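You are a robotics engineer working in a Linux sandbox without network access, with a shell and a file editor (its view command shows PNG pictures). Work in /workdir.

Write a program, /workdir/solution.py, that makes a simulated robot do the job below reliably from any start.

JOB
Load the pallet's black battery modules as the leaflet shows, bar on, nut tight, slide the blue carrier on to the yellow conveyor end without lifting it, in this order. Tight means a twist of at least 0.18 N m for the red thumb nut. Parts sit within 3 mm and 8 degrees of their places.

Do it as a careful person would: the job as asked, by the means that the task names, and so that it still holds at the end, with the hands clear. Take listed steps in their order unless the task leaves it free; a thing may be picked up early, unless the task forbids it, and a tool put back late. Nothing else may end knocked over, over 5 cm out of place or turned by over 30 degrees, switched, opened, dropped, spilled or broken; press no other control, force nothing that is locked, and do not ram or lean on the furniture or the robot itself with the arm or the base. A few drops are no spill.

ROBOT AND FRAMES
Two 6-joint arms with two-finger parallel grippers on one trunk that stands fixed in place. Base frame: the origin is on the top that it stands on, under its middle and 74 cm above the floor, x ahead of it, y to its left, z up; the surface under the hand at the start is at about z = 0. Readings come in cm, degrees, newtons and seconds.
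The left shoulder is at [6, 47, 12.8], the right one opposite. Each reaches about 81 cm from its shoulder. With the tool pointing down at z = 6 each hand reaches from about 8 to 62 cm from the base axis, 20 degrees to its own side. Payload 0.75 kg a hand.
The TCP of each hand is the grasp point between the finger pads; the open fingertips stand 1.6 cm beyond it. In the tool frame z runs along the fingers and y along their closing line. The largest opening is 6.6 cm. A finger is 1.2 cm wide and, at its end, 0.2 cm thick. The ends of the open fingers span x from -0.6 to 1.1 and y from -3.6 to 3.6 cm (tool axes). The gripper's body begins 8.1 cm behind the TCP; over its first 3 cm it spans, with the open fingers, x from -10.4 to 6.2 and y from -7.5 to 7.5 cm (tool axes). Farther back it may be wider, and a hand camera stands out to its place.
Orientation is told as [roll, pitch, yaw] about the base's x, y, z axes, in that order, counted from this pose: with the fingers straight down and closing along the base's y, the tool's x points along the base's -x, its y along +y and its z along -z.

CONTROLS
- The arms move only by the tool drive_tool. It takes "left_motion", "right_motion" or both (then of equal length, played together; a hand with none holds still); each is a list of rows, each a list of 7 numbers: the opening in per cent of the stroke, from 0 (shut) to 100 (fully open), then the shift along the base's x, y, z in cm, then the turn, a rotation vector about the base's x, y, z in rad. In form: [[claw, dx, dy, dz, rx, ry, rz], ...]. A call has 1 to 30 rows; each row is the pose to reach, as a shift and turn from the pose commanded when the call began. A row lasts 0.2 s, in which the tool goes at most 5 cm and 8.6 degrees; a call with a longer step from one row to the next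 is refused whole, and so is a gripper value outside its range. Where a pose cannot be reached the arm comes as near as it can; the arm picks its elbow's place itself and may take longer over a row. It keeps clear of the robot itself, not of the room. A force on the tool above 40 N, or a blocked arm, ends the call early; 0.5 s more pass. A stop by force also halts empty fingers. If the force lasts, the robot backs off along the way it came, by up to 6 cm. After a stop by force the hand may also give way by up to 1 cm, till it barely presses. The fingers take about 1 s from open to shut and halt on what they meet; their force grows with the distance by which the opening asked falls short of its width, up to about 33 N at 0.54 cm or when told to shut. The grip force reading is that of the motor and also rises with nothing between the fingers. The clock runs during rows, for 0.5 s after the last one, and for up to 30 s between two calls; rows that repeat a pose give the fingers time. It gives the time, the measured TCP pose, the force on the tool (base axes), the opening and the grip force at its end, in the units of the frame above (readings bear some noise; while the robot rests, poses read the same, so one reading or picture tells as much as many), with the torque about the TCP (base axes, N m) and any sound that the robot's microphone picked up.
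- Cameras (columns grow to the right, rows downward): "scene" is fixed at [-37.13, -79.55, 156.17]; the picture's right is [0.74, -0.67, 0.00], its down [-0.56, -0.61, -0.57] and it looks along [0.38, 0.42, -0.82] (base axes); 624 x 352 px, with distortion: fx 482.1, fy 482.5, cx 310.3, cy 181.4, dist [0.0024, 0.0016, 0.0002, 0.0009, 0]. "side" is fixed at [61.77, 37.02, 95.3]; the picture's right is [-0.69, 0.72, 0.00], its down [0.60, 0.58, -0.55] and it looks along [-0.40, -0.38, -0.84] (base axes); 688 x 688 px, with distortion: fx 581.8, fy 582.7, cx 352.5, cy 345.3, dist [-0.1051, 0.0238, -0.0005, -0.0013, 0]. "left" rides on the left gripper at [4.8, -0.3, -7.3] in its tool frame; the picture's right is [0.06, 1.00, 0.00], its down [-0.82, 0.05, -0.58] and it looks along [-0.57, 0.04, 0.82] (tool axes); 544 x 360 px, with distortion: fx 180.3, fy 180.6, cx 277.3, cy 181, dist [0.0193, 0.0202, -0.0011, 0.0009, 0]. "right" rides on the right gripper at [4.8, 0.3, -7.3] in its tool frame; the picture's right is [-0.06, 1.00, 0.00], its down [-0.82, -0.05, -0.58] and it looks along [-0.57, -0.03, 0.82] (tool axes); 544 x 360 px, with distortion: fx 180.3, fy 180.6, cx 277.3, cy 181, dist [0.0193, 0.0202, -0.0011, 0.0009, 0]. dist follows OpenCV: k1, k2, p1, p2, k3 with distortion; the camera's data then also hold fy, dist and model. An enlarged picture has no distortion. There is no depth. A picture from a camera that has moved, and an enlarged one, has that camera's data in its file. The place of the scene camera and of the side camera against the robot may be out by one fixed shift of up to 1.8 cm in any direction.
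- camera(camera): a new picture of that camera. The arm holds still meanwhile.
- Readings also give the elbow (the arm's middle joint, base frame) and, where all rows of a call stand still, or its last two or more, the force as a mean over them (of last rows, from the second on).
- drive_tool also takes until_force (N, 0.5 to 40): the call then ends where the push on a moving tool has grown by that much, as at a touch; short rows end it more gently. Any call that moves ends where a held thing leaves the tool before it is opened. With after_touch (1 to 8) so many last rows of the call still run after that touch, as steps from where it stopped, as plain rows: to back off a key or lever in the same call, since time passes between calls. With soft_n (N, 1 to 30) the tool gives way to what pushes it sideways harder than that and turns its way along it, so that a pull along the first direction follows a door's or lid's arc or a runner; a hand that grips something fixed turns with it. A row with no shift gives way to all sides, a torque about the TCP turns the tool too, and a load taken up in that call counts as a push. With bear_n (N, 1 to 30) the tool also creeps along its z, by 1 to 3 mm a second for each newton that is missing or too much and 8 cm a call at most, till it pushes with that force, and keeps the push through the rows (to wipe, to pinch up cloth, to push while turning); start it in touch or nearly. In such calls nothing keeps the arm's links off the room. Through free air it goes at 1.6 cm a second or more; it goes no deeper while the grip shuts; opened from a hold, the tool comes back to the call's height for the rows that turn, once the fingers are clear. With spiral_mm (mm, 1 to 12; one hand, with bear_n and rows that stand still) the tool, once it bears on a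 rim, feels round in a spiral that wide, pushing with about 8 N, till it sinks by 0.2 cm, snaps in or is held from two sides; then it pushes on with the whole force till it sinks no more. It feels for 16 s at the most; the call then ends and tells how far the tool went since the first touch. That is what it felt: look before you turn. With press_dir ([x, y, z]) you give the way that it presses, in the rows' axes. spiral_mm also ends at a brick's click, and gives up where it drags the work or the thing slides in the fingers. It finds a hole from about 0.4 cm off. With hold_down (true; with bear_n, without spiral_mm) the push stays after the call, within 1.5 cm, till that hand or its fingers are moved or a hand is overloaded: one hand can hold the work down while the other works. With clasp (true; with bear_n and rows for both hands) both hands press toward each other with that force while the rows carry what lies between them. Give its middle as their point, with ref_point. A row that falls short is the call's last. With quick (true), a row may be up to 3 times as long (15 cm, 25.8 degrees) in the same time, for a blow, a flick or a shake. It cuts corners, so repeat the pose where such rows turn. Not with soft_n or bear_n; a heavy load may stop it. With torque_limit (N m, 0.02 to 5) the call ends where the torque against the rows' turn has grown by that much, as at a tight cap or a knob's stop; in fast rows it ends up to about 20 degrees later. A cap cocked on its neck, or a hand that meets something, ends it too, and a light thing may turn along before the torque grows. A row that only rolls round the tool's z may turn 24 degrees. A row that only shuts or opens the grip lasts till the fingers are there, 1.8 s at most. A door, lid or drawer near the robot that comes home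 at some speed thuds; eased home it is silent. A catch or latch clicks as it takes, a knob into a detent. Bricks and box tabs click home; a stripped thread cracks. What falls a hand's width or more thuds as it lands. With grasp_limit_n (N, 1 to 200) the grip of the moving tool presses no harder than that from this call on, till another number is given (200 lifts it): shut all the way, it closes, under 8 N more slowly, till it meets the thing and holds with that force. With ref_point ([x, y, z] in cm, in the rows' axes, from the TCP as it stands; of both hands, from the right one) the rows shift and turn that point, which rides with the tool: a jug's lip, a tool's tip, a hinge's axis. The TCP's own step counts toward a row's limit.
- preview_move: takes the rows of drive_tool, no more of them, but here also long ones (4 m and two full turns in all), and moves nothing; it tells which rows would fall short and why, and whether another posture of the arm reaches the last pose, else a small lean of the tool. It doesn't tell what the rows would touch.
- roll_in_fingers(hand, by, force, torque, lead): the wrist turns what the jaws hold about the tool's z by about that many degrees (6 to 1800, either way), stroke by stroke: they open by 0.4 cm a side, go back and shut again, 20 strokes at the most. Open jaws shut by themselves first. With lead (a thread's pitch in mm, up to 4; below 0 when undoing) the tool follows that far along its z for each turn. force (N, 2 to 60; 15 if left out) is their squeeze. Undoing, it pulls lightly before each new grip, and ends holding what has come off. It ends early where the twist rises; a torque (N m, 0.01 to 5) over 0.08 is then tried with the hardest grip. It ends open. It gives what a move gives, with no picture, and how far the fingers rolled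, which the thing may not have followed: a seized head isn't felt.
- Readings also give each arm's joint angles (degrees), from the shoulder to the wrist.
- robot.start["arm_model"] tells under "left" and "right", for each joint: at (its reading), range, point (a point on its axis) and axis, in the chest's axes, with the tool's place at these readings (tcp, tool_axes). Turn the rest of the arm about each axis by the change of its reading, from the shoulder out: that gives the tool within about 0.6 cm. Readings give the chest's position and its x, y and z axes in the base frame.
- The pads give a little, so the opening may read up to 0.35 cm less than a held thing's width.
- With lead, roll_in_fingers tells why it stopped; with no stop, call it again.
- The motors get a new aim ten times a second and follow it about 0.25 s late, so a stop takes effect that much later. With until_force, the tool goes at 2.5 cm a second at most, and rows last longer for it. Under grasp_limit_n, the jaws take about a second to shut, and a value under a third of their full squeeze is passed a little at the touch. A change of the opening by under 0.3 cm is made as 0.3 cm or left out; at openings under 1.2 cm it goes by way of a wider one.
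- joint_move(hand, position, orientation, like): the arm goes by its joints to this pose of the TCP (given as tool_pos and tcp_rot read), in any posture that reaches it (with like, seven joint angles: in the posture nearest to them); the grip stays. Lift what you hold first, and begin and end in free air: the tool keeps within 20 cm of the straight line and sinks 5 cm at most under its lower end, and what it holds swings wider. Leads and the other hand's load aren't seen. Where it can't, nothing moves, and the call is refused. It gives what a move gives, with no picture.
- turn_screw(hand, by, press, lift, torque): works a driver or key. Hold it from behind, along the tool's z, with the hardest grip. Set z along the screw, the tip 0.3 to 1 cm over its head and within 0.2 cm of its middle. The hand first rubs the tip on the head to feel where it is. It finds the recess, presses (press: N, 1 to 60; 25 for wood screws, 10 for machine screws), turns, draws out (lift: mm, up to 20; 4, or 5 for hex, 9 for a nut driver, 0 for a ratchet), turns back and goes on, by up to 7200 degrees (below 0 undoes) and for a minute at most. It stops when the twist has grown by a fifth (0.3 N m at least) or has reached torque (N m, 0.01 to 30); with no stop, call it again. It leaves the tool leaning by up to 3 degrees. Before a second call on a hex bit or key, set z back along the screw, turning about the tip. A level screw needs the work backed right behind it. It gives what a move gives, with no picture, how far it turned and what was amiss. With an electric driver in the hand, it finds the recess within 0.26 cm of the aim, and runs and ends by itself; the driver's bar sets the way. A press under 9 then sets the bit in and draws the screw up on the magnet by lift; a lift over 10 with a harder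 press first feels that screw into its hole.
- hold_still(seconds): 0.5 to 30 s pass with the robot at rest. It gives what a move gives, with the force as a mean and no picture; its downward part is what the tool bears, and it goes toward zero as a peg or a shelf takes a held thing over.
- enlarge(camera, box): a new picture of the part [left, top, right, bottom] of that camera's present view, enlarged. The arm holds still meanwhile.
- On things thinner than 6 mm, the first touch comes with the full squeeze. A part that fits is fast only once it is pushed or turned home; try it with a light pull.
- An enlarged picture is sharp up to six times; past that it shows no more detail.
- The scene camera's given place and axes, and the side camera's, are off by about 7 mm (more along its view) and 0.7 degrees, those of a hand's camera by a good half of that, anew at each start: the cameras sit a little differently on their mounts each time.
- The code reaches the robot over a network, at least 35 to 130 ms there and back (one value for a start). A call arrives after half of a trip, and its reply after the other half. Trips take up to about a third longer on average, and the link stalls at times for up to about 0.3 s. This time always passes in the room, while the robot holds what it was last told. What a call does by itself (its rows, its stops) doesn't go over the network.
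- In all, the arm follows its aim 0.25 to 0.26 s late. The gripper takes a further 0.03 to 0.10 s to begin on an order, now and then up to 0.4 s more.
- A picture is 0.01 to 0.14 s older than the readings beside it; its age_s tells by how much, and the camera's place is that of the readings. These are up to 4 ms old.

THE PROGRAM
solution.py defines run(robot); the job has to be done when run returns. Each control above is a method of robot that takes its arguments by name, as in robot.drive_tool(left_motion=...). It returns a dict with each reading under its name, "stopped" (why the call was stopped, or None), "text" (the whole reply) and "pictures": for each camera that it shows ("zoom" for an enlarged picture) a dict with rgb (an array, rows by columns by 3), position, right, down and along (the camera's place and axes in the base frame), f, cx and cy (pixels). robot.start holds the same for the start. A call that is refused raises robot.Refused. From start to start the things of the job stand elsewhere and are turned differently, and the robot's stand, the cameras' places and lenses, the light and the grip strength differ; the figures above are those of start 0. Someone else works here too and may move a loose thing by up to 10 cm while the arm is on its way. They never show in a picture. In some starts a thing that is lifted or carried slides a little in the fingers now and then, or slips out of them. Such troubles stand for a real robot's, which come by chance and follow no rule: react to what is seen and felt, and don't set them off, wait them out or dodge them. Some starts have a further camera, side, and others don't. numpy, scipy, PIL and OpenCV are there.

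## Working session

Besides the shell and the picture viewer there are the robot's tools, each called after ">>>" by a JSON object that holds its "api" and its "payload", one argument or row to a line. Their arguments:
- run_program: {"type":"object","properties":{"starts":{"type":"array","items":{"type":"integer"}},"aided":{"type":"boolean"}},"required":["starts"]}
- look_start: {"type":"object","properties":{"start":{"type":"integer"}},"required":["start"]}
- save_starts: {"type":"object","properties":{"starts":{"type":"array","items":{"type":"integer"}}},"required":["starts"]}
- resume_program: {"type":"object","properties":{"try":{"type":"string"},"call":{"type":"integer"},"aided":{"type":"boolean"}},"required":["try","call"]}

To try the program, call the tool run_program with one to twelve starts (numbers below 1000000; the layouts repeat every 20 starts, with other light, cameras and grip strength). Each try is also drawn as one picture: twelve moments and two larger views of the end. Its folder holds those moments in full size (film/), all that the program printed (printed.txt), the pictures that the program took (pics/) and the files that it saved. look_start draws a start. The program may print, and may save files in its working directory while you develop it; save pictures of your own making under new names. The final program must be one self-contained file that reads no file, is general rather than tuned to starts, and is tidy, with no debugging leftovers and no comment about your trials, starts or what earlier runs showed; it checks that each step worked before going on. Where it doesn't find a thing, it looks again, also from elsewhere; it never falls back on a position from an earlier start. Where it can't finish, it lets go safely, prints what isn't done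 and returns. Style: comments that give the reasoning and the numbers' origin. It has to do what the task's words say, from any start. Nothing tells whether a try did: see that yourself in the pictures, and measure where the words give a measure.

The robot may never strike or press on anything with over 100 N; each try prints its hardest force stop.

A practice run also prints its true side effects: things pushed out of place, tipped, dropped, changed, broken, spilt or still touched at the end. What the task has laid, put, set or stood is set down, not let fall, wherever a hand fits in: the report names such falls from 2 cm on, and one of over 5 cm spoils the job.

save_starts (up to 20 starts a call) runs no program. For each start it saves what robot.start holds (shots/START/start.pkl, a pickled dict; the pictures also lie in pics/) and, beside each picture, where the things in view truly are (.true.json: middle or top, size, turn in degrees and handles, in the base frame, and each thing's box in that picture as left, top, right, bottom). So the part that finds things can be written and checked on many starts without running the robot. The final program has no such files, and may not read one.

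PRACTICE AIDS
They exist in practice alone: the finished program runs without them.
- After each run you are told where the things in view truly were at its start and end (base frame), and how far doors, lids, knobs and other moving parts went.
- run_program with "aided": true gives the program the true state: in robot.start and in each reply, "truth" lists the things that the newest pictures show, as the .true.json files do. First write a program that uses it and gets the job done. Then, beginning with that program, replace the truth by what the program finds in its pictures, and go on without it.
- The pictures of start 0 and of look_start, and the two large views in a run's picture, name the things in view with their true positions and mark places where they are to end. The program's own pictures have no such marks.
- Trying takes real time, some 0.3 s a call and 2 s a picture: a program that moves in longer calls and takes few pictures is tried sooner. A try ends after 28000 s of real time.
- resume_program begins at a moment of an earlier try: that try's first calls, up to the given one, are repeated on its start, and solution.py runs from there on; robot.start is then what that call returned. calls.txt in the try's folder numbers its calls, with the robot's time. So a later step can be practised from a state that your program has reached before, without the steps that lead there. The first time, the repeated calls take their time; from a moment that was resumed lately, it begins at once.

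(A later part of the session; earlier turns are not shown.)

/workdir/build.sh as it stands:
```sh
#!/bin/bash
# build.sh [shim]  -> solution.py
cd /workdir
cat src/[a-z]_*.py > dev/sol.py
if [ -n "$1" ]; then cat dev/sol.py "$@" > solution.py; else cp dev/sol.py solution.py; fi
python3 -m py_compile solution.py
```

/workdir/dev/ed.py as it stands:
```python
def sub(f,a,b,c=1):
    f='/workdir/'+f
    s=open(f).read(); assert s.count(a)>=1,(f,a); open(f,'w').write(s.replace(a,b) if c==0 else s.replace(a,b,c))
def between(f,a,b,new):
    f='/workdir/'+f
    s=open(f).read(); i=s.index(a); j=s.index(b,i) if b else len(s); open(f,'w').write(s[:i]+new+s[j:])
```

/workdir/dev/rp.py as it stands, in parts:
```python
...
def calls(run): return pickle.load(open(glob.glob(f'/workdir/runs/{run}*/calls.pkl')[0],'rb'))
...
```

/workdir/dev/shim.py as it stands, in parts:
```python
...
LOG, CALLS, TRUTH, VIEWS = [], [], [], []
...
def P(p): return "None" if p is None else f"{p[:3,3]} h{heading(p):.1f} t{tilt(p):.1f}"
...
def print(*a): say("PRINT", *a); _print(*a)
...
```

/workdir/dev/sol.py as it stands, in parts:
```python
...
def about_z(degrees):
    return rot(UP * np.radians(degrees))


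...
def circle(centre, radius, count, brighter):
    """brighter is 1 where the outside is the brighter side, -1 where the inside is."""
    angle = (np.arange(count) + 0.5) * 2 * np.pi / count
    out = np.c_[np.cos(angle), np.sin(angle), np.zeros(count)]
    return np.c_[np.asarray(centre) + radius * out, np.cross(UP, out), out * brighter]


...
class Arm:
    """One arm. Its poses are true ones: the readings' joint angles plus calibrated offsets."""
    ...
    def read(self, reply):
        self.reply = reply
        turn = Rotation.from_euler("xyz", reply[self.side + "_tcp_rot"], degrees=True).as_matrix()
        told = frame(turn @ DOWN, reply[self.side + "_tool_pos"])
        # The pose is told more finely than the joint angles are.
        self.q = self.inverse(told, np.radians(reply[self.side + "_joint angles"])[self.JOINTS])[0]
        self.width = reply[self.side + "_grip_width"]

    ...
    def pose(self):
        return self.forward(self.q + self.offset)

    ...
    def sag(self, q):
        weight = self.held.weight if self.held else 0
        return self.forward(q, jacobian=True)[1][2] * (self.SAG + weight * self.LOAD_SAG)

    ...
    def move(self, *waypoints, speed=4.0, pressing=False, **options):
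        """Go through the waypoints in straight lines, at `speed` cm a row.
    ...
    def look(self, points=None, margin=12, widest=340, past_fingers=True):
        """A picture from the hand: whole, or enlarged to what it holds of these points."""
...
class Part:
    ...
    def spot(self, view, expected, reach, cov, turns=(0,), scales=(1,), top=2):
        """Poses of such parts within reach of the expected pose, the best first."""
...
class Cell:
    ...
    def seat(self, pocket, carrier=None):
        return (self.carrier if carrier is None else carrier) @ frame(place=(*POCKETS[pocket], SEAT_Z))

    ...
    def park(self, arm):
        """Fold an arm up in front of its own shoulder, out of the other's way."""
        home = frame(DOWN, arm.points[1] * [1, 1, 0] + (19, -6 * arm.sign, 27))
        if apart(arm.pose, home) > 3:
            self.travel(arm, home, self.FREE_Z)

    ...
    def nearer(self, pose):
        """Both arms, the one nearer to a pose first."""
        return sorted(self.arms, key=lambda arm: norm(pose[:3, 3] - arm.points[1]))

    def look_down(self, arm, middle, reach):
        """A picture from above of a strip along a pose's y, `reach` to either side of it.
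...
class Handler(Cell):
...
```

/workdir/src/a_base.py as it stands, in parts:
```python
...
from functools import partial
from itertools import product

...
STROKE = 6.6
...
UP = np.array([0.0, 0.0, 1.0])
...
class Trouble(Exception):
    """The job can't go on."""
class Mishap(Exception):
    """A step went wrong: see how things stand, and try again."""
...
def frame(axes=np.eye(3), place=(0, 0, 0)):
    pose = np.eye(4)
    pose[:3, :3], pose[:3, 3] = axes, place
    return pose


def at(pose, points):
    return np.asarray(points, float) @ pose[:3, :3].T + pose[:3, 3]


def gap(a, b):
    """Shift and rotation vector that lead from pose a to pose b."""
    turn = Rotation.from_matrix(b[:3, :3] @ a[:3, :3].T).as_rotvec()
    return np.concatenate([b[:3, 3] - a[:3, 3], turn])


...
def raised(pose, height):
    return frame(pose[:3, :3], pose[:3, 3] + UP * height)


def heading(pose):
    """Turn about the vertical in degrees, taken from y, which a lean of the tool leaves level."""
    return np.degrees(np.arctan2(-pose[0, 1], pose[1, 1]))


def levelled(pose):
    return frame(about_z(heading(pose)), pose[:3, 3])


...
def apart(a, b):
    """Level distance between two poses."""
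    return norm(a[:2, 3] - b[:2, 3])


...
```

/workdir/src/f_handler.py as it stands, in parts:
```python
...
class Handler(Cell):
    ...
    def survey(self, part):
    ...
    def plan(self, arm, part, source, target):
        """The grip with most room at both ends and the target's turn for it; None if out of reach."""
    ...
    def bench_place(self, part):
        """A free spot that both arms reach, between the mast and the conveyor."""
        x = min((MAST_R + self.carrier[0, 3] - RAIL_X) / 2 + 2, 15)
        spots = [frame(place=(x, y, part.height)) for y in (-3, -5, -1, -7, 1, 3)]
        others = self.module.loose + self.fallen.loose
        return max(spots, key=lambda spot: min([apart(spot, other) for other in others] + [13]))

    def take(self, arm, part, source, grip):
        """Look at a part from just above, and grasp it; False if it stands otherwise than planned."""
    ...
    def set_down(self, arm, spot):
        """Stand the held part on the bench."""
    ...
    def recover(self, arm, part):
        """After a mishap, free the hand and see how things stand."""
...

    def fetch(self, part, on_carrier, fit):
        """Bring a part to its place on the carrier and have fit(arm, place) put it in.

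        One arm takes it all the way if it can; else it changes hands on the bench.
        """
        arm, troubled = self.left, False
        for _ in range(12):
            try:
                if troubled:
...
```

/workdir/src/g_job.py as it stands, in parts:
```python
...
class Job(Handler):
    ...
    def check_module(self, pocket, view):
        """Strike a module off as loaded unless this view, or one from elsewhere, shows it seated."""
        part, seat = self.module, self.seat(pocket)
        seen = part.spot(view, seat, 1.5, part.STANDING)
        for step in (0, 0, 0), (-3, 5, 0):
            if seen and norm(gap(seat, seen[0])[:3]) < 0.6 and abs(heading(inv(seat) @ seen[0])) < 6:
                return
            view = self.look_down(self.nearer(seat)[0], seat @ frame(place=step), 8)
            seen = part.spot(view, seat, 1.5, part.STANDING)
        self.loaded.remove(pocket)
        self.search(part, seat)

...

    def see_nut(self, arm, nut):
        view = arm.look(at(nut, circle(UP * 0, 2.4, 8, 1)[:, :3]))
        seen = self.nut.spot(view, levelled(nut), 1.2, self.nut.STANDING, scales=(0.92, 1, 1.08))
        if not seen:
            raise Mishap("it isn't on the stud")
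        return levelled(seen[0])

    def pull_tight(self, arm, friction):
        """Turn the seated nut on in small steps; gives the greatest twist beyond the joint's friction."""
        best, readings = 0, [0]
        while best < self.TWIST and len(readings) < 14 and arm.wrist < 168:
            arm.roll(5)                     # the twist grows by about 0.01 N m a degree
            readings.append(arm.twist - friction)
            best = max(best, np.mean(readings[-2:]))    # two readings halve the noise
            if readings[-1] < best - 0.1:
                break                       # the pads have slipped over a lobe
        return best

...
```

```bash
cd /workdir; grep -h "PRINT" runs/01[0-9]_*/log.txt runs/02*/log.txt | sed 's/^\[ *[0-9]*\] //' | sed 's/[0-9.]\+/N/g' | sort | uniq -c | sort -rn | cut -c1-200; grep -l "PRINT The bar\|PRINT The nut:" runs/*/log.txt; ls dev; du -sh runs; df -h /workdir | tail -1; nproc; free -g
```

```text
     29 PRINT Calibrated on N pictures, with a misfit of N sigmaN
     22 PRINT The nut is down on the bar, and tight with N N mN
     19 PRINT The carrier stands on the yellow end, against the stopN
     12 PRINT The module: it slipped out of the fingersN
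     11 PRINT The nut: the arm doesn't reach that farN
      9 PRINT The module: it is no longer where it wasN
      7 PRINT Stopped: no module is to be seenN Not done: loading the modules, putting the bar on, tightening the nut, sliding the carrierN
      6 PRINT The module: the fingers missed itN
      4 PRINT limit N [ N -N  N] hN tN N N [([N, -N, N], -N, N)]
      4 PRINT The module: stopped in row N (left hand): the force on the tool passed its limit at N N (the readings are from after the stop); the commanded pose is now the measured oneN
      4 PRINT The bar: the stud isn't where it wasN
      4 PRINT Stopped: experimentN Not done: loading the modules, putting the bar on, tightening the nut, sliding the carrierN
      3 PRINT The module: something is in the hand's wayN
      2 PRINT upN [ N -N   N] hN tN N N [([N, -N, N], -N, N)]
      2 PRINT pushed [N N N] h-N tN N [([N, N, N], -N, N)]
      2 PRINT after [N N N] h-N tN N [([N, N, N], -N, N)]
      2 PRINT Stopped: the carrier doesn't stay at the stopN Not done: sliding the carrierN
      1 PRINT {'name': 'compact battery module', 'centre': [N, -N, N], 'size': [N, N, N], 'yaw': -N, 'tilt': N, 'foot_top_z': [-N, N]}
      1 PRINT pushed [ N -N  N] hN tN N [([N, -N, N], -N, N)]
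      1 PRINT pushed [ N  -N N] hN tN N []
      1 PRINT lying [N -N N] hN tN N N [([N, -N, N], -N, N)]
      1 PRINT gripped [ N -N   N] hN tN N N [([N, -N, N], -N, N)]
      1 PRINT at [ N -N   N ] hN tN N N [([N, -N, N], -N, N)]
      1 PRINT after [ N  -N  N] h-N tN N [([N, -N, N], -N, N)]
      1 PRINT after [  N -N  N] h-N tN N [([N, -N, N], -N, N)]
      1 PRINT ['[N -N  N] hN tN', '[N N N ] h-N tN', '[N N N] h-N tN', '[N N N] h-N tN', '[N  N N] hN tN', '[N N  N] hN tN', '[N N N] hN tN']
      1 PRINT ['[N -N  N] h-N tN', '[N N N ] h-N tN', '[N N N] h-N tN', '[N N N] h-N tN', '[N  N N] hN tN', '[N N  N] hN tN', '[N N N] hN tN']
      1 PRINT ['[ N -N  N] h-N tN', '[N N N ] h-N tN', '[N N N] h-N tN', '[N N N] h-N tN', '[N  N N] hN tN', '[N N  N] hN tN', '[N N N] hN tN']
      1 PRINT The nut: it isn't on the studN
      1 PRINT The hands couldn't be taken clear: the arm doesn't reach that farN
      1 PRINT The hands couldn't be taken clear: it slipped out of the fingersN
      1 PRINT The bar: stopped in row N (right hand): the force on the tool passed its limit at N N (the readings are from after the stop); the commanded pose is now the measured oneN
      1 PRINT Stopped: the nut couldn't be brought to its placeN Not done: tightening the nut, sliding the carrierN
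      1 PRINT Stopped: the module couldn't be brought to its placeN Not done: loading the modules, putting the bar on, tightening the nut, sliding the carrierN
      1 PRINT Stopped: the loaded carrier isn't to be seenN Not done: sliding the carrierN
      1 PRINT Stopped: the loaded carrier isn't to be seenN Not done: putting the bar on, tightening the nut, sliding the carrierN
      1 PRINT Stopped: the carrier is no longer to be seenN Not done: putting the bar on, tightening the nut, sliding the carrierN
      1 PRINT Stopped: the carrier is no longer to be seenN Not done: loading the modules, putting the bar on, tightening the nut, sliding the carrierN
runs/014_start46/log.txt
runs/014_start48/log.txt
runs/016_start79/log.txt
an_j.py
an_j2.py
ba.py
cal1.py
cal2.py
e1.py
e2.py
e3.py
ed.py
evf.py
evlid.py
evn.pkl
evn.py
evn2.py
evs.py
exp.py
fv.pkl
geo.py
lagdata.py
meas1.py
meas2.py
meas3.py
mkresume.py
mv.py
notes.pkl
notes.py
plot.py
q1.py
q2.py
q3.py
q4.py
q5.py
q6.py
q7.py
q8.py
q9.py
rp.py
shim.py
sol.py
spots.py
state.py
studs.pkl
studs.py
t1.py
t2.py
trk.py
x1.py
xlib.py
3.2G	runs
/dev/vda        252G  5.3G   76G   7% /
2
               total        used        free      shared  buff/cache   available
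Mem:               3           0           3           0           0           3
Swap:              0           0           0
```

```bash
cd /workdir; awk 'length>100{c++} length>110{d++} END{print c, d}' dev/sol.py; awk 'length>104{print FILENAME": "FNR": "length}' src/*.py | wc -l; python3 - <<'E'
import ast,re,collections
src=open('dev/sol.py').read()
t=ast.parse(src)
names=collections.Counter(re.findall(r'[A-Za-z_]\w*',src))
for n in ast.walk(t):
    if isinstance(n,(ast.FunctionDef,ast.ClassDef)) and names[n.name]<2: print('unused def',n.name)
    if isinstance(n,ast.Name) and isinstance(n.ctx,ast.Store) and names[n.id]<2: print('unused name',n.id)
    if isinstance(n,ast.Attribute) and isinstance(n.ctx,ast.Store) and names[n.attr]<2: print('unused attr',n.attr)
E
for f in runs/01[46]_*/log.txt runs/024*/log.txt; do grep -B2 "the held thing left" $f | cut -c1-130 | sed "s|^|$(dirname $f | cut -d/ -f2) |"; done
```

```text
59 3
26
unused def run
014_start45 [116] move r t=172 to [17.13 13.08 11.86] h59.0 t18.0 err [ 0.05  0.13 -0.05] 0.4deg F[ 0.8 11.   1.4] w5.47
014_start45 [117] grip r 3.7 -> 4.5 f27.9
014_start45 [118] STOPPED drive_tool stopped in row 6 (right hand): the held thing left the tool; the commanded pose is now the measured one
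014_start50 [140] move l t=200 to [38.39 42.57 11.83] h-93.0 t6.0 err [0.01 0.17 0.06] 0.2deg F[ 0.5 -0.6  1.9] w5.52
014_start50 [141] grip l 3.7 -> 4.5 f23.5
014_start50 [142] STOPPED drive_tool stopped in row 8 (left hand): the held thing left the tool; the commanded pose is now the measured one
014_start57 [ 74] move l t=110 to [23.6  15.5  11.53] h-74.0 t0.0 err [-0.02 -0.03  0.17] 0.5deg F[ 2.1 -3.7 -0.4] w5.47
014_start57 [ 75] grip l 3.7 -> 4.48 f20.7
014_start57 [ 76] STOPPED drive_tool stopped in row 5 (left hand): the held thing left the tool; the commanded pose is now the measured one
014_start57 --
014_start57 [138] grip l 3.7 -> 4.48 f20.2
014_start57 [139] move r t=228 to [ 25.   -40.98  27.  ] h-0.0 t0.0 err [-1.08 -0.79  0.19] 2.4deg F[ 2.6 -0.1  2.5] w5.51
014_start57 [140] STOPPED drive_tool stopped in row 5 (left hand): the held thing left the tool; the commanded pose is now the measured one
016_start72 [ 82] move r t=120 to [14.86 -2.73  7.78] h90.0 t0.0 err [-0.06 -0.05  0.03] 0.3deg F[-1.1 -5.5 -1.1] w5.48
016_start72 [ 83] grip r 3.7 -> 4.52 f27.1
016_start72 [ 84] STOPPED drive_tool stopped in row 7 (right hand): the held thing left the tool; the commanded pose is now the measured one
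024_start100 [189] move l t=276 to [31.66 34.4  11.81] h-36.0 t12.0 err [ 0.   -0.1  -0.06] 0.7deg F[ 0.7 -1.2  2. ] w5.47
024_start100 [190] grip l 3.7 -> 4.51 f23.4
024_start100 [191] STOPPED drive_tool stopped in row 6 (left hand): the held thing left the tool; the commanded pose is now the measured one
024_start101 [123] move l t=185 to [25.86 17.89 11.75] h-68.0 t18.0 err [-0.04 -0.08  0.1 ] 0.2deg F[ 0.1 -0.5  2.6] w5.46
024_start101 [124] grip l 3.7 -> 4.5 f22.2
024_start101 [125] STOPPED drive_tool stopped in row 5 (left hand): the held thing left the tool; the commanded pose is now the measured one
024_start102 [ 87] move r t=119 to [14.92 -2.91  7.93] h41.0 t0.0 err [-0.02  0.09  0.01] 0.2deg F[0.  1.1 2. ] w5.51
024_start102 [ 88] grip r 3.7 -> 4.52 f24.5
024_start102 [ 89] STOPPED drive_tool stopped in row 6 (right hand): the held thing left the tool; the commanded pose is now the measured one
024_start105 [194] move l t=274 to [25.57 21.31 11.71] h-36.0 t0.0 err [-0.11 -0.02 -0.08] 0.1deg F[ 0.7 -0.9  1.4] w5.45
024_start105 [195] grip l 3.7 -> 4.46 f22.0
024_start105 [196] STOPPED drive_tool stopped in row 11 (left hand): the held thing left the tool; the commanded pose is now the measured one
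```

```bash
cd /workdir; cat dev/mkresume.py; echo ------; cat dev/exp.py; echo ------; cat dev/ed.py; echo -----; cat dev/rp.py; echo ----; cat dev/q7.py
```

```text
"""mkresume.py run step|call [next]: dev/state.py lets solution.py go on from the start of Job.<step> (or own call number) in that run."""
import sys,copy,base64,zlib; sys.path.insert(0,'/workdir/dev')
from rp import *
run,step=sys.argv[1:3]
m=load(run); snap={}
def plain(o,skip): return {k:copy.deepcopy(v) for k,v in vars(o).items() if k not in skip}
def take(s):
    snap.update(call=len(m.CALLS),arms=[plain(a,('robot','whole','reply')) for a in s.arms],
        job=plain(s,('robot','arms','left','right','module','bar','nut','fallen')),loose=[p.loose for p in (s.module,s.bar,s.nut)])
if step.isdigit():
    replay(run,m=m,stop=int(step)); take(m.JOB); step=sys.argv[3]
else:
    def g(s,*a): take(s); raise End
    setattr(m.Job,step,g); replay(run,m=m)
if hasattr(m,'SNAP'): snap['start']=m.SNAP['start']; snap['call']+=m.SNAP['call']
else:
    st=calls(run)[0]
    snap['start']={k:v for k,v in st.items() if k not in('pictures','truth','text')}
    snap['start']['pictures']={n:{k:(v if k!='rgb' else np.asarray(v).shape) for k,v in p.items()} for n,p in st['pictures'].items()}
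blob=base64.b64encode(zlib.compress(pickle.dumps(snap))).decode()
open('/workdir/dev/state.py','w').write(f'''

import base64, zlib
SNAP = pickle.loads(zlib.decompress(base64.b64decode({blob!r})))
_init = Job.__init__
def init(s, robot):
    now = robot.start
    st = dict(SNAP["start"]); st["pictures"] = {{n: dict(p, rgb=np.zeros(p["rgb"])) for n, p in st["pictures"].items()}}
    robot.start = st
    _init(s, robot)
    for arm, d in zip(s.arms, SNAP["arms"]):
        vars(arm).update(d)
        if "t" in now: arm.reply = now
    vars(s).update(SNAP["job"])
    for p, l in zip((s.module, s.bar, s.nut), SNAP["loose"]): p.loose = l
Job.__init__ = init
for name in ("get_ready", "load_modules", "fit_bar", "fit_nut", "send_off"):
    if name == {step!r}: break
    setattr(Job, name, lambda s: None)
''')
print('resume at call',snap['call'])
------

def T(s, arm, tag):
    arm.look()
    print(tag, P(arm.pose), arm.width, [(t["centre"], t["yaw"], t["tilt"]) for t in TRUTH if "module" in t["name"] and (t["centre"][2] < 8 or t["tilt"] > 3)])
def experiment(s):
    arm = s.right
    arm.grip(3.7)
    p = arm.pose
    arm.move(frame(p[:3, :3], (20.2, -8, p[2, 3] + 0.6)))
    arm.move(frame(rot((0.6, 0, 0)) @ p[:3, :3], (20.2, -11, p[2, 3] + 0.2)), pressing=True)
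    arm.grip(5.2)
    arm.move(frame(p[:3, :3], (20.2, -12, 18))); T(s, arm, "pushed")
    s.recover(arm, s.module); T(s, arm, "after")
    print([P(p) for p in s.module.loose])
    raise Trouble("experiment")
Job.load_modules = experiment
Job.withdraw = lambda s: None
------
def sub(f,a,b,c=1):
    f='/workdir/'+f
    s=open(f).read(); assert s.count(a)>=1,(f,a); open(f,'w').write(s.replace(a,b) if c==0 else s.replace(a,b,c))
def between(f,a,b,new):
    f='/workdir/'+f
    s=open(f).read(); i=s.index(a); j=s.index(b,i) if b else len(s); open(f,'w').write(s[:i]+new+s[j:])
-----
"""Replay a recorded run through the current code (with the shim). from rp import *"""
import pickle,sys,glob,types,cv2,numpy as np
sys.path.insert(0,'/workdir/dev')
from plot import grid
class End(BaseException): pass
def calls(run): return pickle.load(open(glob.glob(f'/workdir/runs/{run}*/calls.pkl')[0],'rb'))
def load(own=None):
    m=types.ModuleType('s')
    src=open(glob.glob(f'/workdir/runs/{own}*/solution.py')[0]).read() if own else open('/workdir/dev/sol.py').read()+open('/workdir/dev/shim.py').read()
    exec(compile(src,'sol','exec'),m.__dict__);return m
def replay(run,stop=10**9,own=False,m=None):
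    start,C=calls(run);m=m or load(run if own else None)
    class Refused(Exception): pass
    class Fake:
        def __init__(s): s.start,s.Refused,s.k=start,Refused,0
        def __getattr__(s,name):
            def call(**k):
                if s.k>=min(len(C),stop): raise End
                n,_,rep=C[s.k]
                if n!=name: print('diverged at',s.k,n,name); raise End
                s.k+=1
                if isinstance(rep,str): raise Refused(rep)
                return rep
            return call
    J=m.Job.__init__
    def init(s,*a): m.JOB=s;J(s,*a)
    m.Job.__init__=init
    try: m.run(Fake(),save=False)
    except End: pass
    return m
def pic(C,n):
    return np.asarray(list(C[n-1][2]['pictures'].values())[0]['rgb'])
def draw(m,v,pose,E,gamma=.7,col=(255,0,0),im=None):
    if im is None: im=(255*(v.rgb/255)**gamma*(0.7+0.3*v.free[...,None])).astype(np.uint8).copy()
    if pose is not None:
        for p in v.pix(m.at(pose,E[:,:3])): cv2.circle(im,(int(p[0]*16),int(p[1]*16)),10,col,-1,cv2.LINE_AA,4)
    return im
def show(m,ns,cols=3,gamma=.7,k=0):
    ims=[]
    for n in ns:
        V=[x for x in m.VIEWS if x[0]==n];im=None
        groups={}
        for _,v,f,E in V: groups.setdefault(round(float(np.abs(E[:,:2]).max())),[]).append((v,f,E))
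        for g,col in zip(groups.values(),[(255,0,0),(0,255,0),(255,255,0),(255,0,255)]*3):
            v,f,E=max(g,key=lambda x:x[1].count);im=draw(m,v,f.pose,E,gamma,col,im)
        cv2.putText(im,str(n),(5,20),0,.6,(255,255,0),2);ims.append(im)
    grid(ims,cols,rgb=True)
----
import sys; sys.path.insert(0,'/workdir/dev')
from rp import *
m=replay(sys.argv[1],own=True,stop=max(map(int,sys.argv[2:]))+1)
show(m,[int(a) for a in sys.argv[2:]],cols=2)
```

```bash
cd /workdir; awk 'length>100{print FILENAME":"FNR":"length": "$0}' src/*.py | cut -c1-175
```

```text
src/a_base.py:28:106: STUD_R, STUD_FLAT = 0.4, 0.3        # radii of the M8 stud and of its flat end, inside a 45 degree chamfer
src/a_base.py:31:105: STOP_T, STOP_Z = 1.45, 6.8          # the yellow stop: from its back to a carrier that touches it; height
src/a_base.py:50:102: SQUEEZE = 0.9                       # asked this far under a thing's width, the grip is at its hardest
src/b_vision.py:73:101:     return np.c_[a + part * (b - a), np.tile(unit(b - a), (count, 1)), np.tile(brighter, (count, 1))]
src/b_vision.py:163:101:     flats = [cv2.GaussianBlur(sample(image, pixels), (0, 0), 0.7) for image in images or [view.grey]]
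src/b_vision.py:169:105:         agree = np.maximum(((gx * np.cos(angle) + gy * np.sin(angle)) / size).max(axis=0), 0) ** 4 * free
src/b_vision.py:197:102:     """Edges that are missed count against a fit: a row of pockets also fits one pocket further on."""
src/b_vision.py:198:103:     return max(fits, key=lambda fit: fit.count * (2 - 1 / max(fit.share, 0.5)), default=Fit(np.eye(4)))
src/b_vision.py:242:102:             pillars += [(x, y, 0.2, TRAY_RIM) for x, y in np.linspace(a, b, int(2 * norm(b - a)) + 1)]
src/c_arm.py:8:106:                      for x in np.linspace(TIP_X[0] - 0.2 * h, TIP_X[1] + (0.22 if h < 6 else 0.33) * h, 4)
src/c_arm.py:33:102:     # Gravity bends the shoulder and the elbow by this much for each cm of lever, and for each N held.
src/c_arm.py:51:106:         self.unsure = True                      # whether the command is ill known: at first, after a stop
src/c_arm.py:52:105:         self.held, self.in_hand = None, None    # the part in the fingers, and its pose in the tool frame
src/c_arm.py:89:110:         """A quick test. The headings allowed lie under 180 degrees apart, so turns go the right way round."""
src/c_arm.py:147:107:         stopped = self.reply["stopped"] or next((key for key in self.reply if "out of reach" in key), None)
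src/c_arm.py:149:101:         if stopped:     # the command is now where the tool was, and the tool has sunk a little since
src/c_arm.py:154:103:         """Go through commanded joint angles, in rows within a row's limits of 5 cm and 8.6 degrees."""
src/c_arm.py:232:104:             if norm(miss[:2]) < within and abs(miss[2]) < 0.12 + 2 * within and turn < 0.5 + 4 * within:
src/d_parts.py:29:112:                 if fit.share > self.sure and fit.count > self.least * len(edges) and self.check(view, fit.pose):
src/d_parts.py:57:101:                     yield 0.06 * lean + extra, frame(axes, -UP * depth - axes @ (self.pad, 0, TIP_Z))
src/d_parts.py:64:104:     sure = 0.83                             # a foot, or a lid taken at the wrong height, gets up to 0.8
src/d_parts.py:80:107:         edges[:, :3] += edges[:, 6:9] * np.clip(slant * (LIP_Z - LID_Z) - (LIP_R - LID_R), 0, 0.3)[:, None]
src/d_parts.py:155:104:         """A shadow is no darker than its surroundings; and only the brown tray lies above the bench."""
src/d_parts.py:160:102:         return (1.3 * inside < outside).mean() > 0.65 and in_tray == (pose[2, 3] > np.mean(self.tops))
src/d_parts.py:197:104:     widest = 480                            # only its far end tells whether it has swung in the fingers
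src/e_cell.py:20:103:         return (self.carrier if carrier is None else carrier) @ frame(place=(*POCKETS[pocket], SEAT_Z))
src/e_cell.py:33:110:             (*top[:2, 3], radius, top[2, 3]) for top, radius, _ in self.cylinders() if apart(top, but) > 1.5])
src/e_cell.py:42:107:         """Straight up to the height, across, and straight down to the goal, as far as the reach allows."""
src/e_cell.py:103:101:                 if area > least and any(norm(pose[:2, 3] - a.points[1, :2]) < 62 for a in self.arms):
src/e_cell.py:116:110:         fit = best_of(track(view, start, spread(2, 2, 5, 5), rim_edges(40), widths=(6, 5, 4, 3, 3, 2, 2, 1.5))
src/e_cell.py:160:101:         """The carrier's pose as this view has it, or None. It may have rolled along the conveyor."""
src/e_cell.py:174:101:         """Correct the carrier's place by the end of its stud; False if that isn't near its place."""
src/e_cell.py:181:104:             fit = track(view, start, spread(0.1, 0.03, 0.1, 0.1), flat, widths=(4, 3, 3), images=images)
src/e_cell.py:193:103:         rings = np.vstack([circle((*POCKETS[pocket], height), radius, 32, side) for pocket in pockets])
src/e_cell.py:198:113:             fit = best_of(track(view, start, spread(0.5, 0.3, 0.3, 1), rings, widths=(4, 3, 2, 2), images=images)
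src/f_handler.py:23:113:                 if borne and all(norm(np.cross(sight, other[:3, 3] - eye)) > MODULE_R for other in seen + taken):
src/f_handler.py:26:103:             part.loose = seen + [old for old in part.loose if all(apart(old, new) > 4 for new in seen)]
src/f_handler.py:52:106:             self.note(part, self.look_down(self.nearer(middle)[0], middle, min(reach, 15)), middle, reach)
src/f_handler.py:58:102:             self.look_for(part, place, [(0, 0), (-5, 0), (5, 0)] if part is self.module else [(0, 0)])
src/f_handler.py:67:101:         """Look round the place where a part went missing: it may have been moved, or have fallen."""
src/f_handler.py:84:102:         """A fallen module's pose with y toward its lid, from a look at each end; None if in doubt."""
src/f_handler.py:88:101:             warmth.append(self.fallen.brass(self.look_down(self.nearer(beyond)[0], beyond, 21), end))
src/f_handler.py:145:102:         """The grip with most room at both ends and the target's turn for it; None if out of reach."""
src/f_handler.py:151:103:                 highs = [raised(end, height - pose[2, 3]) for end, pose in zip(ends, (source, turned))]
src/f_handler.py:155:105:                     strain = max(max(map(arm.stretch, highs)) - 58, 0)      # leave reach for corrections
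src/f_handler.py:157:101:                         options.append((cost + 3 * max(0.9 - room, 0) + 0.002 * twist + 0.4 * strain,
src/f_handler.py:172:102:         """Look at a part from just above, and grasp it; False if it stands otherwise than planned."""
src/f_handler.py:176:108:         view = arm.look(at(source, circle(UP * 0, 8 if part is self.module else 4, 12, 1)[:, :3]), margin=0)
src/f_handler.py:189:108:         if norm(gap(source, found)[3:]) > np.radians(8) or self.room(part, tool, self.pillars(found)) < 0.1:
src/f_handler.py:244:110:         self.set_down(arm, frame(turn, self.bench_place(part)[:3, 3]) if part is self.module else part.source)
src/f_handler.py:269:110:                 source = min(part.loose, key=lambda pose: (pose[2, 3] > part.height + 2, apart(pose, target)))
src/g_job.py:5:106:     TWIST = 0.26            # N m: well over the 0.18 asked for, and under the 0.33 at which the pads slip
src/g_job.py:21:108:             arm.settle(arm.holding(raised(seat, POCKET_DEPTH + 0.6)), at(arm.in_hand, -UP * MODULE_H), 0.12)
src/g_job.py:32:101:         """Strike a module off as loaded unless this view, or one from elsewhere, shows it seated."""
src/g_job.py:36:101:             if seen and norm(gap(seat, seen[0])[:3]) < 0.6 and abs(heading(inv(seat) @ seen[0])) < 6:
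src/g_job.py:57:108:         """Hold the part so far beside and ahead of the stud that it is seen; gives the place, corrected."""
src/g_job.py:110:106:         """Turn the seated nut on in small steps; gives the greatest twist beyond the joint's friction."""
src/g_job.py:168:101:                     return middle @ frame(place=(0, back.mean() + STOP_T + PLATE[1], RIM_Z - STOP_Z))
src/g_job.py:201:108:                     arm.move(end @ frame(place=(0, short, -0.1)) @ inv(in_hand), speed=speed, pressing=True)
```

```bash
cd /workdir; cp -r src src_ok024; python3 - <<'E'
import sys; sys.path.insert(0,'dev')
from ed import *
between('src/g_job.py','''        part, seat = self.module, self.seat(pocket)
        seen = part.spot(view, seat''','''        self.loaded.remove(pocket)''','''        part, seat = self.module, self.seat(pocket)
        others = (self.look_down(self.nearer(seat)[0], seat @ frame(place=step), 8)
                  for step in ((0, 0, 0), (-3, 5, 0)))
        for view in chain([view], others):
            for seen in part.spot(view, seat, 1.5, part.STANDING)[:1]:
                if norm(gap(seat, seen)[:3]) < 0.6 and abs(heading(inv(seat) @ seen)) < 6:
                    return
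''')
sub('src/a_base.py','import product','import chain, product')
between('src/g_job.py','''    def see_nut(''','''    def pull_tight''','''    def see_nut(self, arm, nut):
        """The nut on the stud, seen between the open fingers, or else from higher up."""
        for _ in range(3):
            view = arm.look(at(nut, circle(UP * 0, 2.4, 8, 1)[:, :3]))
            seen = self.nut.spot(view, levelled(nut), 1.2, self.nut.STANDING, scales=(0.92, 1, 1.08))
            if seen:
                return levelled(seen[0])
            arm.move(raised(arm.pose, 1.5))
        raise Mishap("it isn't on the stud")

''')
between('src/f_handler.py','''    def fetch(''',None,'''    def choose(self, part, target):
        """The next move as (arm, source, goal, plan): to the target if an arm can, else to the bench.

        One that stands on the bench goes first, so that the bench is free again.
        """
        near, far = self.nearer(target)
        bench = self.bench_place(part)
        for source in sorted(part.loose, key=lambda pose: (pose[2, 3] > part.height + 2, apart(pose, target))):
            for arm, goal in (near, target), (far, target), (far, bench), (near, bench):
                if plan := self.plan(arm, part, source, goal):
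                    return arm, source, goal, plan
        raise Trouble(f"a {part.name} stands where no hand can take it")

    def fetch(self, part, on_carrier, fit):
        """Bring a part to its place on the carrier and have fit(arm, place) put it in."""
        arm, troubled = self.left, False
        for _ in range(12):
            try:
                if troubled:
                    self.recover(arm, part)
                    troubled = False
                if not part.loose:
                    self.survey(part)
                target = self.carrier @ frame(place=on_carrier)
                arm, source, goal, (grip, turned) = self.choose(part, target)
                if self.take(arm, part, source, grip):
                    if goal is target:
                        return fit(arm, turned)
                    self.set_down(arm, turned)
            except Mishap as mishap:
                print(f"The {part.name}: {mishap}.")
                troubled = True
        raise Trouble(f"the {part.name} couldn't be brought to its place")


''')
E
tail -c 200 src_ok024/f_handler.py | od -c | tail -3
cat > dev/exp.py <<'E'

SLIPS = {"bar": 3, "nut": 3}
_send = Arm.send
def send(s, steps, command, **o):
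    if s.held and s.held.name in SLIPS and len(steps) > 5:
        k = SLIPS.pop(s.held.name)
        rows = [[100 * (s.opening if i < k - 1 else s.held.width + 0.5) / STROKE, *map(float, st)] for i, st in enumerate(steps[:k + 3])]
        s.read(s.robot.drive_tool(**{s.side + "_motion": rows}))
        s.command, s.slack, s.unsure = s.q + s.sag(s.q) / 2, np.zeros(6), True
        name, s.held = s.held.name, None
        s.look()
        print("slip", name, P(s.pose), [(t["centre"], t["yaw"], t["tilt"]) for t in TRUTH if name in t["name"]])
        raise Mishap("it slipped out of the fingers")
    return _send(s, steps, command, **o)
Arm.send = send
Job.send_off = lambda s: None
E
./build.sh; python3 dev/mkresume.py 024_start104 fit_bar; ./build.sh dev/shim.py dev/state.py dev/exp.py; grep -n "bar\|nut" runs/024_start104/log.txt | head -20 | cut -c1-200
```

```text
0000260   r   o   u   g   h   t       t   o       i   t   s       p   l
0000300   a   c   e   "   )  \n  \n  \n
0000310
Calibrated on 10 pictures, with a misfit of 0.7 sigma.
resume at call 246
296:[250] note bar 61/0.34 66/0.37 66/0.37 66/0.37 66/0.37 54/0.37 61/0.34 53/0.37
299:[252] note bar 24/0.25 28/0.30 34/0.36 19/0.20 23/0.24 25/0.26 24/0.25 23/0.24
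305:[257] see_held bar 125/1.00 116/0.93 42/0.88 65/0.49 65/0.49 125/1.00 116/0.93 43/0.90 [ 26.99 -14.64  19.35] h0.1 t0.7 inhand [ 0.38 -0.02  0.05] d[ 0.09 -0.03  0.04] [-0.3 -0.3  0.1] 
310:[262] see_held bar 116/0.93 108/0.87 36/0.75 85/0.67 77/0.61 116/0.93 108/0.87 36/0.75 [ 32.15 -14.91  15.06] h-0.0 t0.3 inhand [ 0.34 -0.01  0.02] d[-0.04  0.01 -0.03] [-0.2  0.4  0.1] 
316:[269] note nut 42/0.58 36/0.50 33/0.46 24/0.33 28/0.39 28/0.39 21/0.37 29/0.40
319:[271] note nut 15/0.21 17/0.24 15/0.21 13/0.18 72/1.00 72/1.00 11/0.15 0/0.00
324:[275] see_held nut 69/0.96 69/0.96 16/0.26 69/0.96 69/0.96 [ 33.44 -14.03  19.63] h0.2 t0.4 inhand [-0.06  0.02  0.56] d[-0.03  0.05 -0.15] [ 0.2  0.1 -0. ] 
332:[283] see_held nut 72/1.00 72/1.00 8/0.32 72/1.00 72/1.00 [ 32.12 -14.96  17.2 ] h0.5 t0.2 inhand [-0.07  0.02  0.56] d[-0. -0. -0.] [-0.   0.6 -0. ] 
338:[289] see_nut 60/0.83 60/0.83 11/0.17 60/0.83 60/0.83 [ 32.05 -15.09  17.2 ] h0.5 t0.0
347:[298] see_nut 67/0.93 66/0.92 13/0.19 67/0.93 66/0.92 [ 32.08 -14.97  17.12] h0.5 t0.0
357:[308] see_nut 67/0.93 67/0.93 11/0.16 67/0.93 67/0.93 [ 32.1  -14.96  17.03] h0.5 t0.0
366:[317] see_nut 67/0.93 67/0.93 16/0.24 67/0.93 67/0.93 [ 32.08 -14.94  16.91] h0.6 t0.0
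377:[328] see_nut 72/1.00 72/1.00 13/0.20 72/1.00 72/1.00 [ 31.89 -14.94  16.81] h0.6 t0.0
389:[340] see_nut 72/1.00 72/1.00 15/0.21 72/1.00 72/1.00 [ 31.9  -15.03  16.7 ] h0.6 t0.0
400:[351] see_nut 70/0.97 70/0.97 14/0.20 70/0.97 70/0.97 [ 31.89 -15.02  16.6 ] h0.6 t0.0
414:[364] see_nut 71/0.99 68/0.94 13/0.18 71/0.99 68/0.94 [ 31.93 -15.14  16.47] h0.6 t0.0
415:[364] PRINT The nut is down on the bar, and tight with 0.28 N m.
424:[373] follow_nut 72/1.00 72/1.00 37/0.51 34/0.47 [ 31.94 -15.11   7.05] h0.3 t0.0
433:[383] follow_nut 72/1.00 72/1.00 23/0.32 [ 32.41 -48.5    7.05] h0.3 t0.0
```

>>> {"api": "resume_program", "payload": {
  "try": "024_start104",
  "call": 246,
  "aided": true
}}

```text
start 104: the program ran to its end; ended at 597 s after 155 calls; force stops 0; side effects: none; picture: runs/025_start104/film.png
truly, at the start (base frame, cm): compact battery module middle [23.0, 31.3, 8.3], turned -84.0 degrees; compact battery module middle [25.7, 25.1, 8.3], turned -36.0 degrees; compact battery module middle [28.0, 18.7, 8.3], turned -103.0 degrees; compact battery module middle [30.6, 12.4, 8.3], turned -71.0 degrees; compact battery module middle [14.7, 27.8, 8.3], turned -53.0 degrees; compact battery module middle [17.2, 21.5, 8.3], turned -63.0 degrees; compact battery module middle [20.0, 15.4, 8.3], turned -85.0 degrees; compact battery module middle [22.6, 9.0, 8.3], turned -95.0 degrees; hold-down bar middle [48.4, -36.6, 5.5], turned -93.0 degrees; red thumb nut middle [47.4, -53.0, 5.7], turned -93.0 degrees; blue carrier middle [32.5, -15.2, 10.4], turned -90.0 degrees; shallow cardboard tray middle [22.8, 20.2, 5.0], turned -67.0 degrees; quarter pallet middle [22.8, 20.2, 1.8], turned -67.0 degrees; conveyor roller middle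 [32.5, -29.3, 3.0], turned to 0.0 degrees (shut 0.0, open 360.0); conveyor roller middle [32.5, -34.3, 3.0], turned to 0.0 degrees (shut 0.0, open 360.0); conveyor roller middle [32.5, -39.4, 3.0], turned to 0.0 degrees (shut 0.0, open 360.0)
truly, at the end (base frame, cm): compact battery module middle [28.3, -5.3, 9.7], turned -90.0 degrees; compact battery module middle [28.4, -18.5, 9.7], turned -89.0 degrees; compact battery module middle [36.4, -11.8, 9.7], turned -90.0 degrees; compact battery module middle [36.3, -18.4, 9.7], turned -90.0 degrees; compact battery module middle [28.4, -11.8, 9.7], turned -90.0 degrees; compact battery module middle [28.4, -25.1, 9.7], turned -90.0 degrees; compact battery module middle [36.3, -5.3, 9.7], turned -90.0 degrees; compact battery module middle [36.3, -25.1, 9.7], turned -90.0 degrees; hold-down bar middle [32.3, -15.2, 14.5], turned -90.0 degrees; red thumb nut middle [32.3, -15.2, 15.7], turned -142.0 degrees; blue carrier middle [32.3, -15.2, 10.4], turned -90.0 degrees; conveyor roller middle [32.5, -39.4, 3.0], turned to 0.0 degrees (shut 0.0, open 360.0); conveyor roller middle [32.5, -44.4, 3.0], turned to 0.0 degrees (shut 0.0, open 360.0); conveyor roller middle [32.5, -34.3, 3.0], turned to 0.0 degrees (shut 0.0, open 360.0); conveyor roller middle [32.5, -49.5, 3.0], turned to 0.0 degrees (shut 0.0, open 360.0); conveyor roller middle [32.5, -29.3, 3.0], turned to 0.0 degrees (shut 0.0, open 360.0)
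truly, parts that move: conveyor roller turns from 0 (shut) to 360 (open) degrees: 0 at the start, 0 to 0 on the way, 0 at the end; conveyor roller turns from 0 (shut) to 360 (open) degrees: 0 at the start, 0 to 0 on the way, 0 at the end; conveyor roller turns from 0 (shut) to 360 (open) degrees: 0 at the start, 0 to 0 on the way, 0 at the end; conveyor roller turns from 0 (shut) to 360 (open) degrees: 0 at the start, 0 to 0 on the way, 0 at the end; conveyor roller turns from 0 (shut) to 360 (open) degrees: 0 at the start, 0 to 0 on the way, 0 at the end; conveyor roller turns from 0 (shut) to 360 (open) degrees: 0 at the start, 0 to 0 on the way, 0 at the end; conveyor roller turns from 0 (shut) to 360 (open) degrees: 0 at the start, 0 to 0 on the way, 0 at the end
slip bar [ 46.98 -34.78  18.99] h86.8 t0.1 [([48.5, -36.5, 5.5], -93.0, 0), ([48.2, -40.5, 2.5], -93.0, 0)]
The bar: it slipped out of the fingers.
slip nut [ 46.52 -51.18  20.03] h40.0 t0.3 [([47.3, -52.9, 5.7], -97.0, 0)]
The nut: it slipped out of the fingers.
The nut is down on the bar, and tight with 0.28 N m.
```

```bash
cd /workdir; python3 - <<'E'
import sys; sys.path.insert(0,'dev')
from rp import *
st,C=calls('024_start104')
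for n in (256,274):
    for k in range(n-1,n+1):
        if C[k-1][0]=='drive_tool':
            r=C[k-1][1]; rows=r.get('right_motion') or r.get('left_motion')
            print(k,len(rows)); print(np.round(np.array(rows)[:,1:4],1).tolist())
st,C=calls('024_start105')
print(np.round(np.array(C[195][1]['left_motion'])[:,1:4],1).tolist()); print(C[195][2]['text'][:900])
E
sed -i 's/^SLIPS = .*/SLIPS = {"bar": 6, "nut": 6}/' dev/exp.py; ./build.sh dev/shim.py dev/state.py dev/exp.py
```

```text
255 3
[[0.0, 0.0, 0.0], [0.0, 0.0, 0.0], [0.0, 0.0, 0.0]]
256 15
[[0.3, 0.1, 2.0], [0.1, 0.1, 5.3], [-0.1, 0.0, 8.6], [-0.3, -0.0, 11.9], [-0.4, -0.0, 13.5], [-1.9, 1.3, 13.0], [-4.5, 4.1, 12.9], [-7.2, 6.8, 12.8], [-9.8, 9.5, 12.8], [-12.5, 12.2, 12.7], [-15.2, 14.9, 12.7], [-17.5, 18.0, 11.9], [-20.2, 20.7, 11.9], [-21.6, 22.1, 11.9], [-21.6, 22.1, 11.9]]
273 3
[[0.0, 0.0, 0.0], [0.0, 0.0, 0.0], [0.0, 0.0, 0.0]]
274 18
[[0.4, -0.1, 3.5], [0.2, -0.0, 6.8], [-0.0, -0.0, 10.1], [-0.2, 0.0, 13.4], [-0.3, 0.0, 15.0], [-1.1, 1.8, 14.5], [-2.3, 5.3, 14.4], [-3.6, 8.8, 14.3], [-4.8, 12.4, 14.3], [-6.1, 15.9, 14.2], [-7.3, 19.4, 14.2], [-8.1, 23.1, 13.4], [-9.4, 26.7, 13.4], [-10.6, 30.2, 13.4], [-11.9, 33.8, 13.4], [-13.2, 37.3, 13.4], [-13.8, 39.1, 13.4], [-13.8, 39.1, 13.4]]
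[[0.2, -0.2, 2.5], [0.1, -0.1, 4.9], [0.0, -0.1, 6.1], [-0.6, -2.0, 4.9], [-2.0, -5.4, 4.9], [-3.3, -8.9, 5.0], [-4.7, -12.3, 5.0], [-6.1, -15.8, 5.0], [-7.5, -19.3, 5.1], [-8.9, -22.8, 5.2], [-9.6, -24.5, 5.2], [-9.6, -24.5, 5.2]]
t: 278.2
left_tool_pos: [16.22, -0.82, 16.3]
left_tcp_rot: [-1.6, 2.7, -72.6]
left_ft_force: [1.2, -3.0, 0.6]
left_torque: [0.04, -0.05, 0.02]
left_grip_width: 3.66
left_finger_force: 0.1
left_joint angles: [77.2, 29.1, 0.0, 60.7, 1.9, 92.8, 4.7]
left_elbow: [10.42, 27.7, 36.08]
right_tool_pos: [25.14, -39.84, 27.68]
right_tcp_rot: [4.8, -0.9, -1.6]
right_ft_force: [0.5, 0.6, 0.2]
right_torque: [0.05, 0.01, 0.02]
right_grip_width: 5.51
right_finger_force: 0.1
right_joint angles: [16.4, -30.0, 0.0, 108.8, 4.4, 98.9, 18.6]
right_elbow: [-3.4, -49.79, 41.81]
left joints allow a turn about the tool's z of: [180.0, -170.0]
chest position: [-0.0, -0.01, 12.8]
chest axes: [[1.0, 0.0, 0.0], [0.0, 1.0, 0.0], [0.0, 0.0, 1.0]]
stopped in row 11 (left hand): the held thing left the tool; the commanded pose is now the measured one
```

>>> {"api": "resume_program", "payload": {
  "try": "024_start104",
  "call": 246,
  "aided": true
}}

```text
start 104: the program ran to its end; ended at 607 s after 159 calls; force stops 0; side effects: none; picture: runs/026_start104/film.png
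truly, at the start (base frame, cm): compact battery module middle [23.0, 31.3, 8.3], turned -84.0 degrees; compact battery module middle [25.7, 25.1, 8.3], turned -36.0 degrees; compact battery module middle [28.0, 18.7, 8.3], turned -103.0 degrees; compact battery module middle [30.6, 12.4, 8.3], turned -71.0 degrees; compact battery module middle [14.7, 27.8, 8.3], turned -53.0 degrees; compact battery module middle [17.2, 21.5, 8.3], turned -63.0 degrees; compact battery module middle [20.0, 15.4, 8.3], turned -85.0 degrees; compact battery module middle [22.6, 9.0, 8.3], turned -95.0 degrees; hold-down bar middle [48.4, -36.6, 5.5], turned -93.0 degrees; red thumb nut middle [47.4, -53.0, 5.7], turned -93.0 degrees; blue carrier middle [32.5, -15.2, 10.4], turned -90.0 degrees; shallow cardboard tray middle [22.8, 20.2, 5.0], turned -67.0 degrees; quarter pallet middle [22.8, 20.2, 1.8], turned -67.0 degrees; conveyor roller middle [32.5, -29.3, 3.0], turned to 0.0 degrees (shut 0.0, open 360.0); conveyor roller middle [32.5, -34.3, 3.0], turned to 0.0 degrees (shut 0.0, open 360.0); conveyor roller middle [32.5, -39.4, 3.0], turned to 0.0 degrees (shut 0.0, open 360.0)
truly, at the end (base frame, cm): compact battery module middle [28.3, -5.4, 9.7], turned -90.0 degrees; compact battery module middle [28.4, -18.6, 9.7], turned -89.0 degrees; compact battery module middle [36.4, -12.0, 9.7], turned -90.0 degrees; compact battery module middle [36.3, -18.6, 9.7], turned -90.0 degrees; compact battery module middle [28.4, -11.9, 9.7], turned -90.0 degrees; compact battery module middle [28.4, -25.3, 9.7], turned -90.0 degrees; compact battery module middle [36.3, -5.4, 9.7], turned -90.0 degrees; compact battery module middle [36.3, -25.3, 9.7], turned -90.0 degrees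; hold-down bar middle [32.3, -15.3, 14.5], turned -90.0 degrees; red thumb nut middle [32.3, -15.3, 15.7], turned -142.0 degrees; blue carrier middle [32.3, -15.3, 10.4], turned -90.0 degrees; conveyor roller middle [32.5, -39.4, 3.0], turned to 0.0 degrees (shut 0.0, open 360.0); conveyor roller middle [32.5, -44.4, 3.0], turned to 0.0 degrees (shut 0.0, open 360.0); conveyor roller middle [32.5, -34.3, 3.0], turned to 0.0 degrees (shut 0.0, open 360.0); conveyor roller middle [32.5, -49.5, 3.0], turned to 0.0 degrees (shut 0.0, open 360.0); conveyor roller middle [32.5, -29.3, 3.0], turned to 0.0 degrees (shut 0.0, open 360.0)
truly, parts that move: conveyor roller turns from 0 (shut) to 360 (open) degrees: 0 at the start, 0 to 0 on the way, 0 at the end; conveyor roller turns from 0 (shut) to 360 (open) degrees: 0 at the start, 0 to 0 on the way, 0 at the end; conveyor roller turns from 0 (shut) to 360 (open) degrees: 0 at the start, 0 to 0 on the way, 0 at the end; conveyor roller turns from 0 (shut) to 360 (open) degrees: 0 at the start, 0 to 0 on the way, 0 at the end; conveyor roller turns from 0 (shut) to 360 (open) degrees: -2.7 at the start, -2.7 to -2.7 on the way, -2.7 at the end; conveyor roller turns from 0 (shut) to 360 (open) degrees: -2.2 at the start, -2.2 to -2.2 on the way, -2.2 at the end; conveyor roller turns from 0 (shut) to 360 (open) degrees: 0 at the start, 0 to 0 on the way, 0 at the end; conveyor roller turns from 0 (shut) to 360 (open) degrees: 0 at the start, 0 to 0 on the way, 0 at the end
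slip bar [ 38.95 -26.61  19.18] h87.6 t0.4 [([48.8, -36.4, 5.5], -94.0, 0), ([48.2, -40.5, 2.5], -93.0, 0)]
The bar: it slipped out of the fingers.
slip nut [ 42.82 -40.34  19.93] h40.3 t0.2 [([46.2, -52.0, 5.7], -101.0, 0)]
The nut: it slipped out of the fingers.
The nut is down on the bar, and tight with 0.29 N m.
```

```bash
cd /workdir; cat > dev/exp.py <<'E'

MOVES = {"bar": (8.5, 2, 15), "nut": (7, -4, 0)}
_fetch = Handler.fetch
def fetch(s, part, *a):
    s.survey(part)
    src = part.loose[0]
    dx, dy, turn = MOVES[part.name]
    spot = frame(about_z(turn) @ src[:3, :3], (src[0, 3] + dx, src[1, 3] + dy, part.height))
    arm = s.right
    grip, turned = s.plan(arm, part, src, spot)
    s.take(arm, part, src, grip)
    s.set_down(arm, turned)
    s.park(arm); arm.look()
    print("moved", part.name, [(t["centre"], t["yaw"], t["tilt"]) for t in TRUTH if part.name in t["name"]])
    part.loose = [src]
    return _fetch(s, part, *a)
Handler.fetch = fetch
Job.send_off = lambda s: None
E
./build.sh dev/shim.py dev/state.py dev/exp.py
```

```text
(no output)
```

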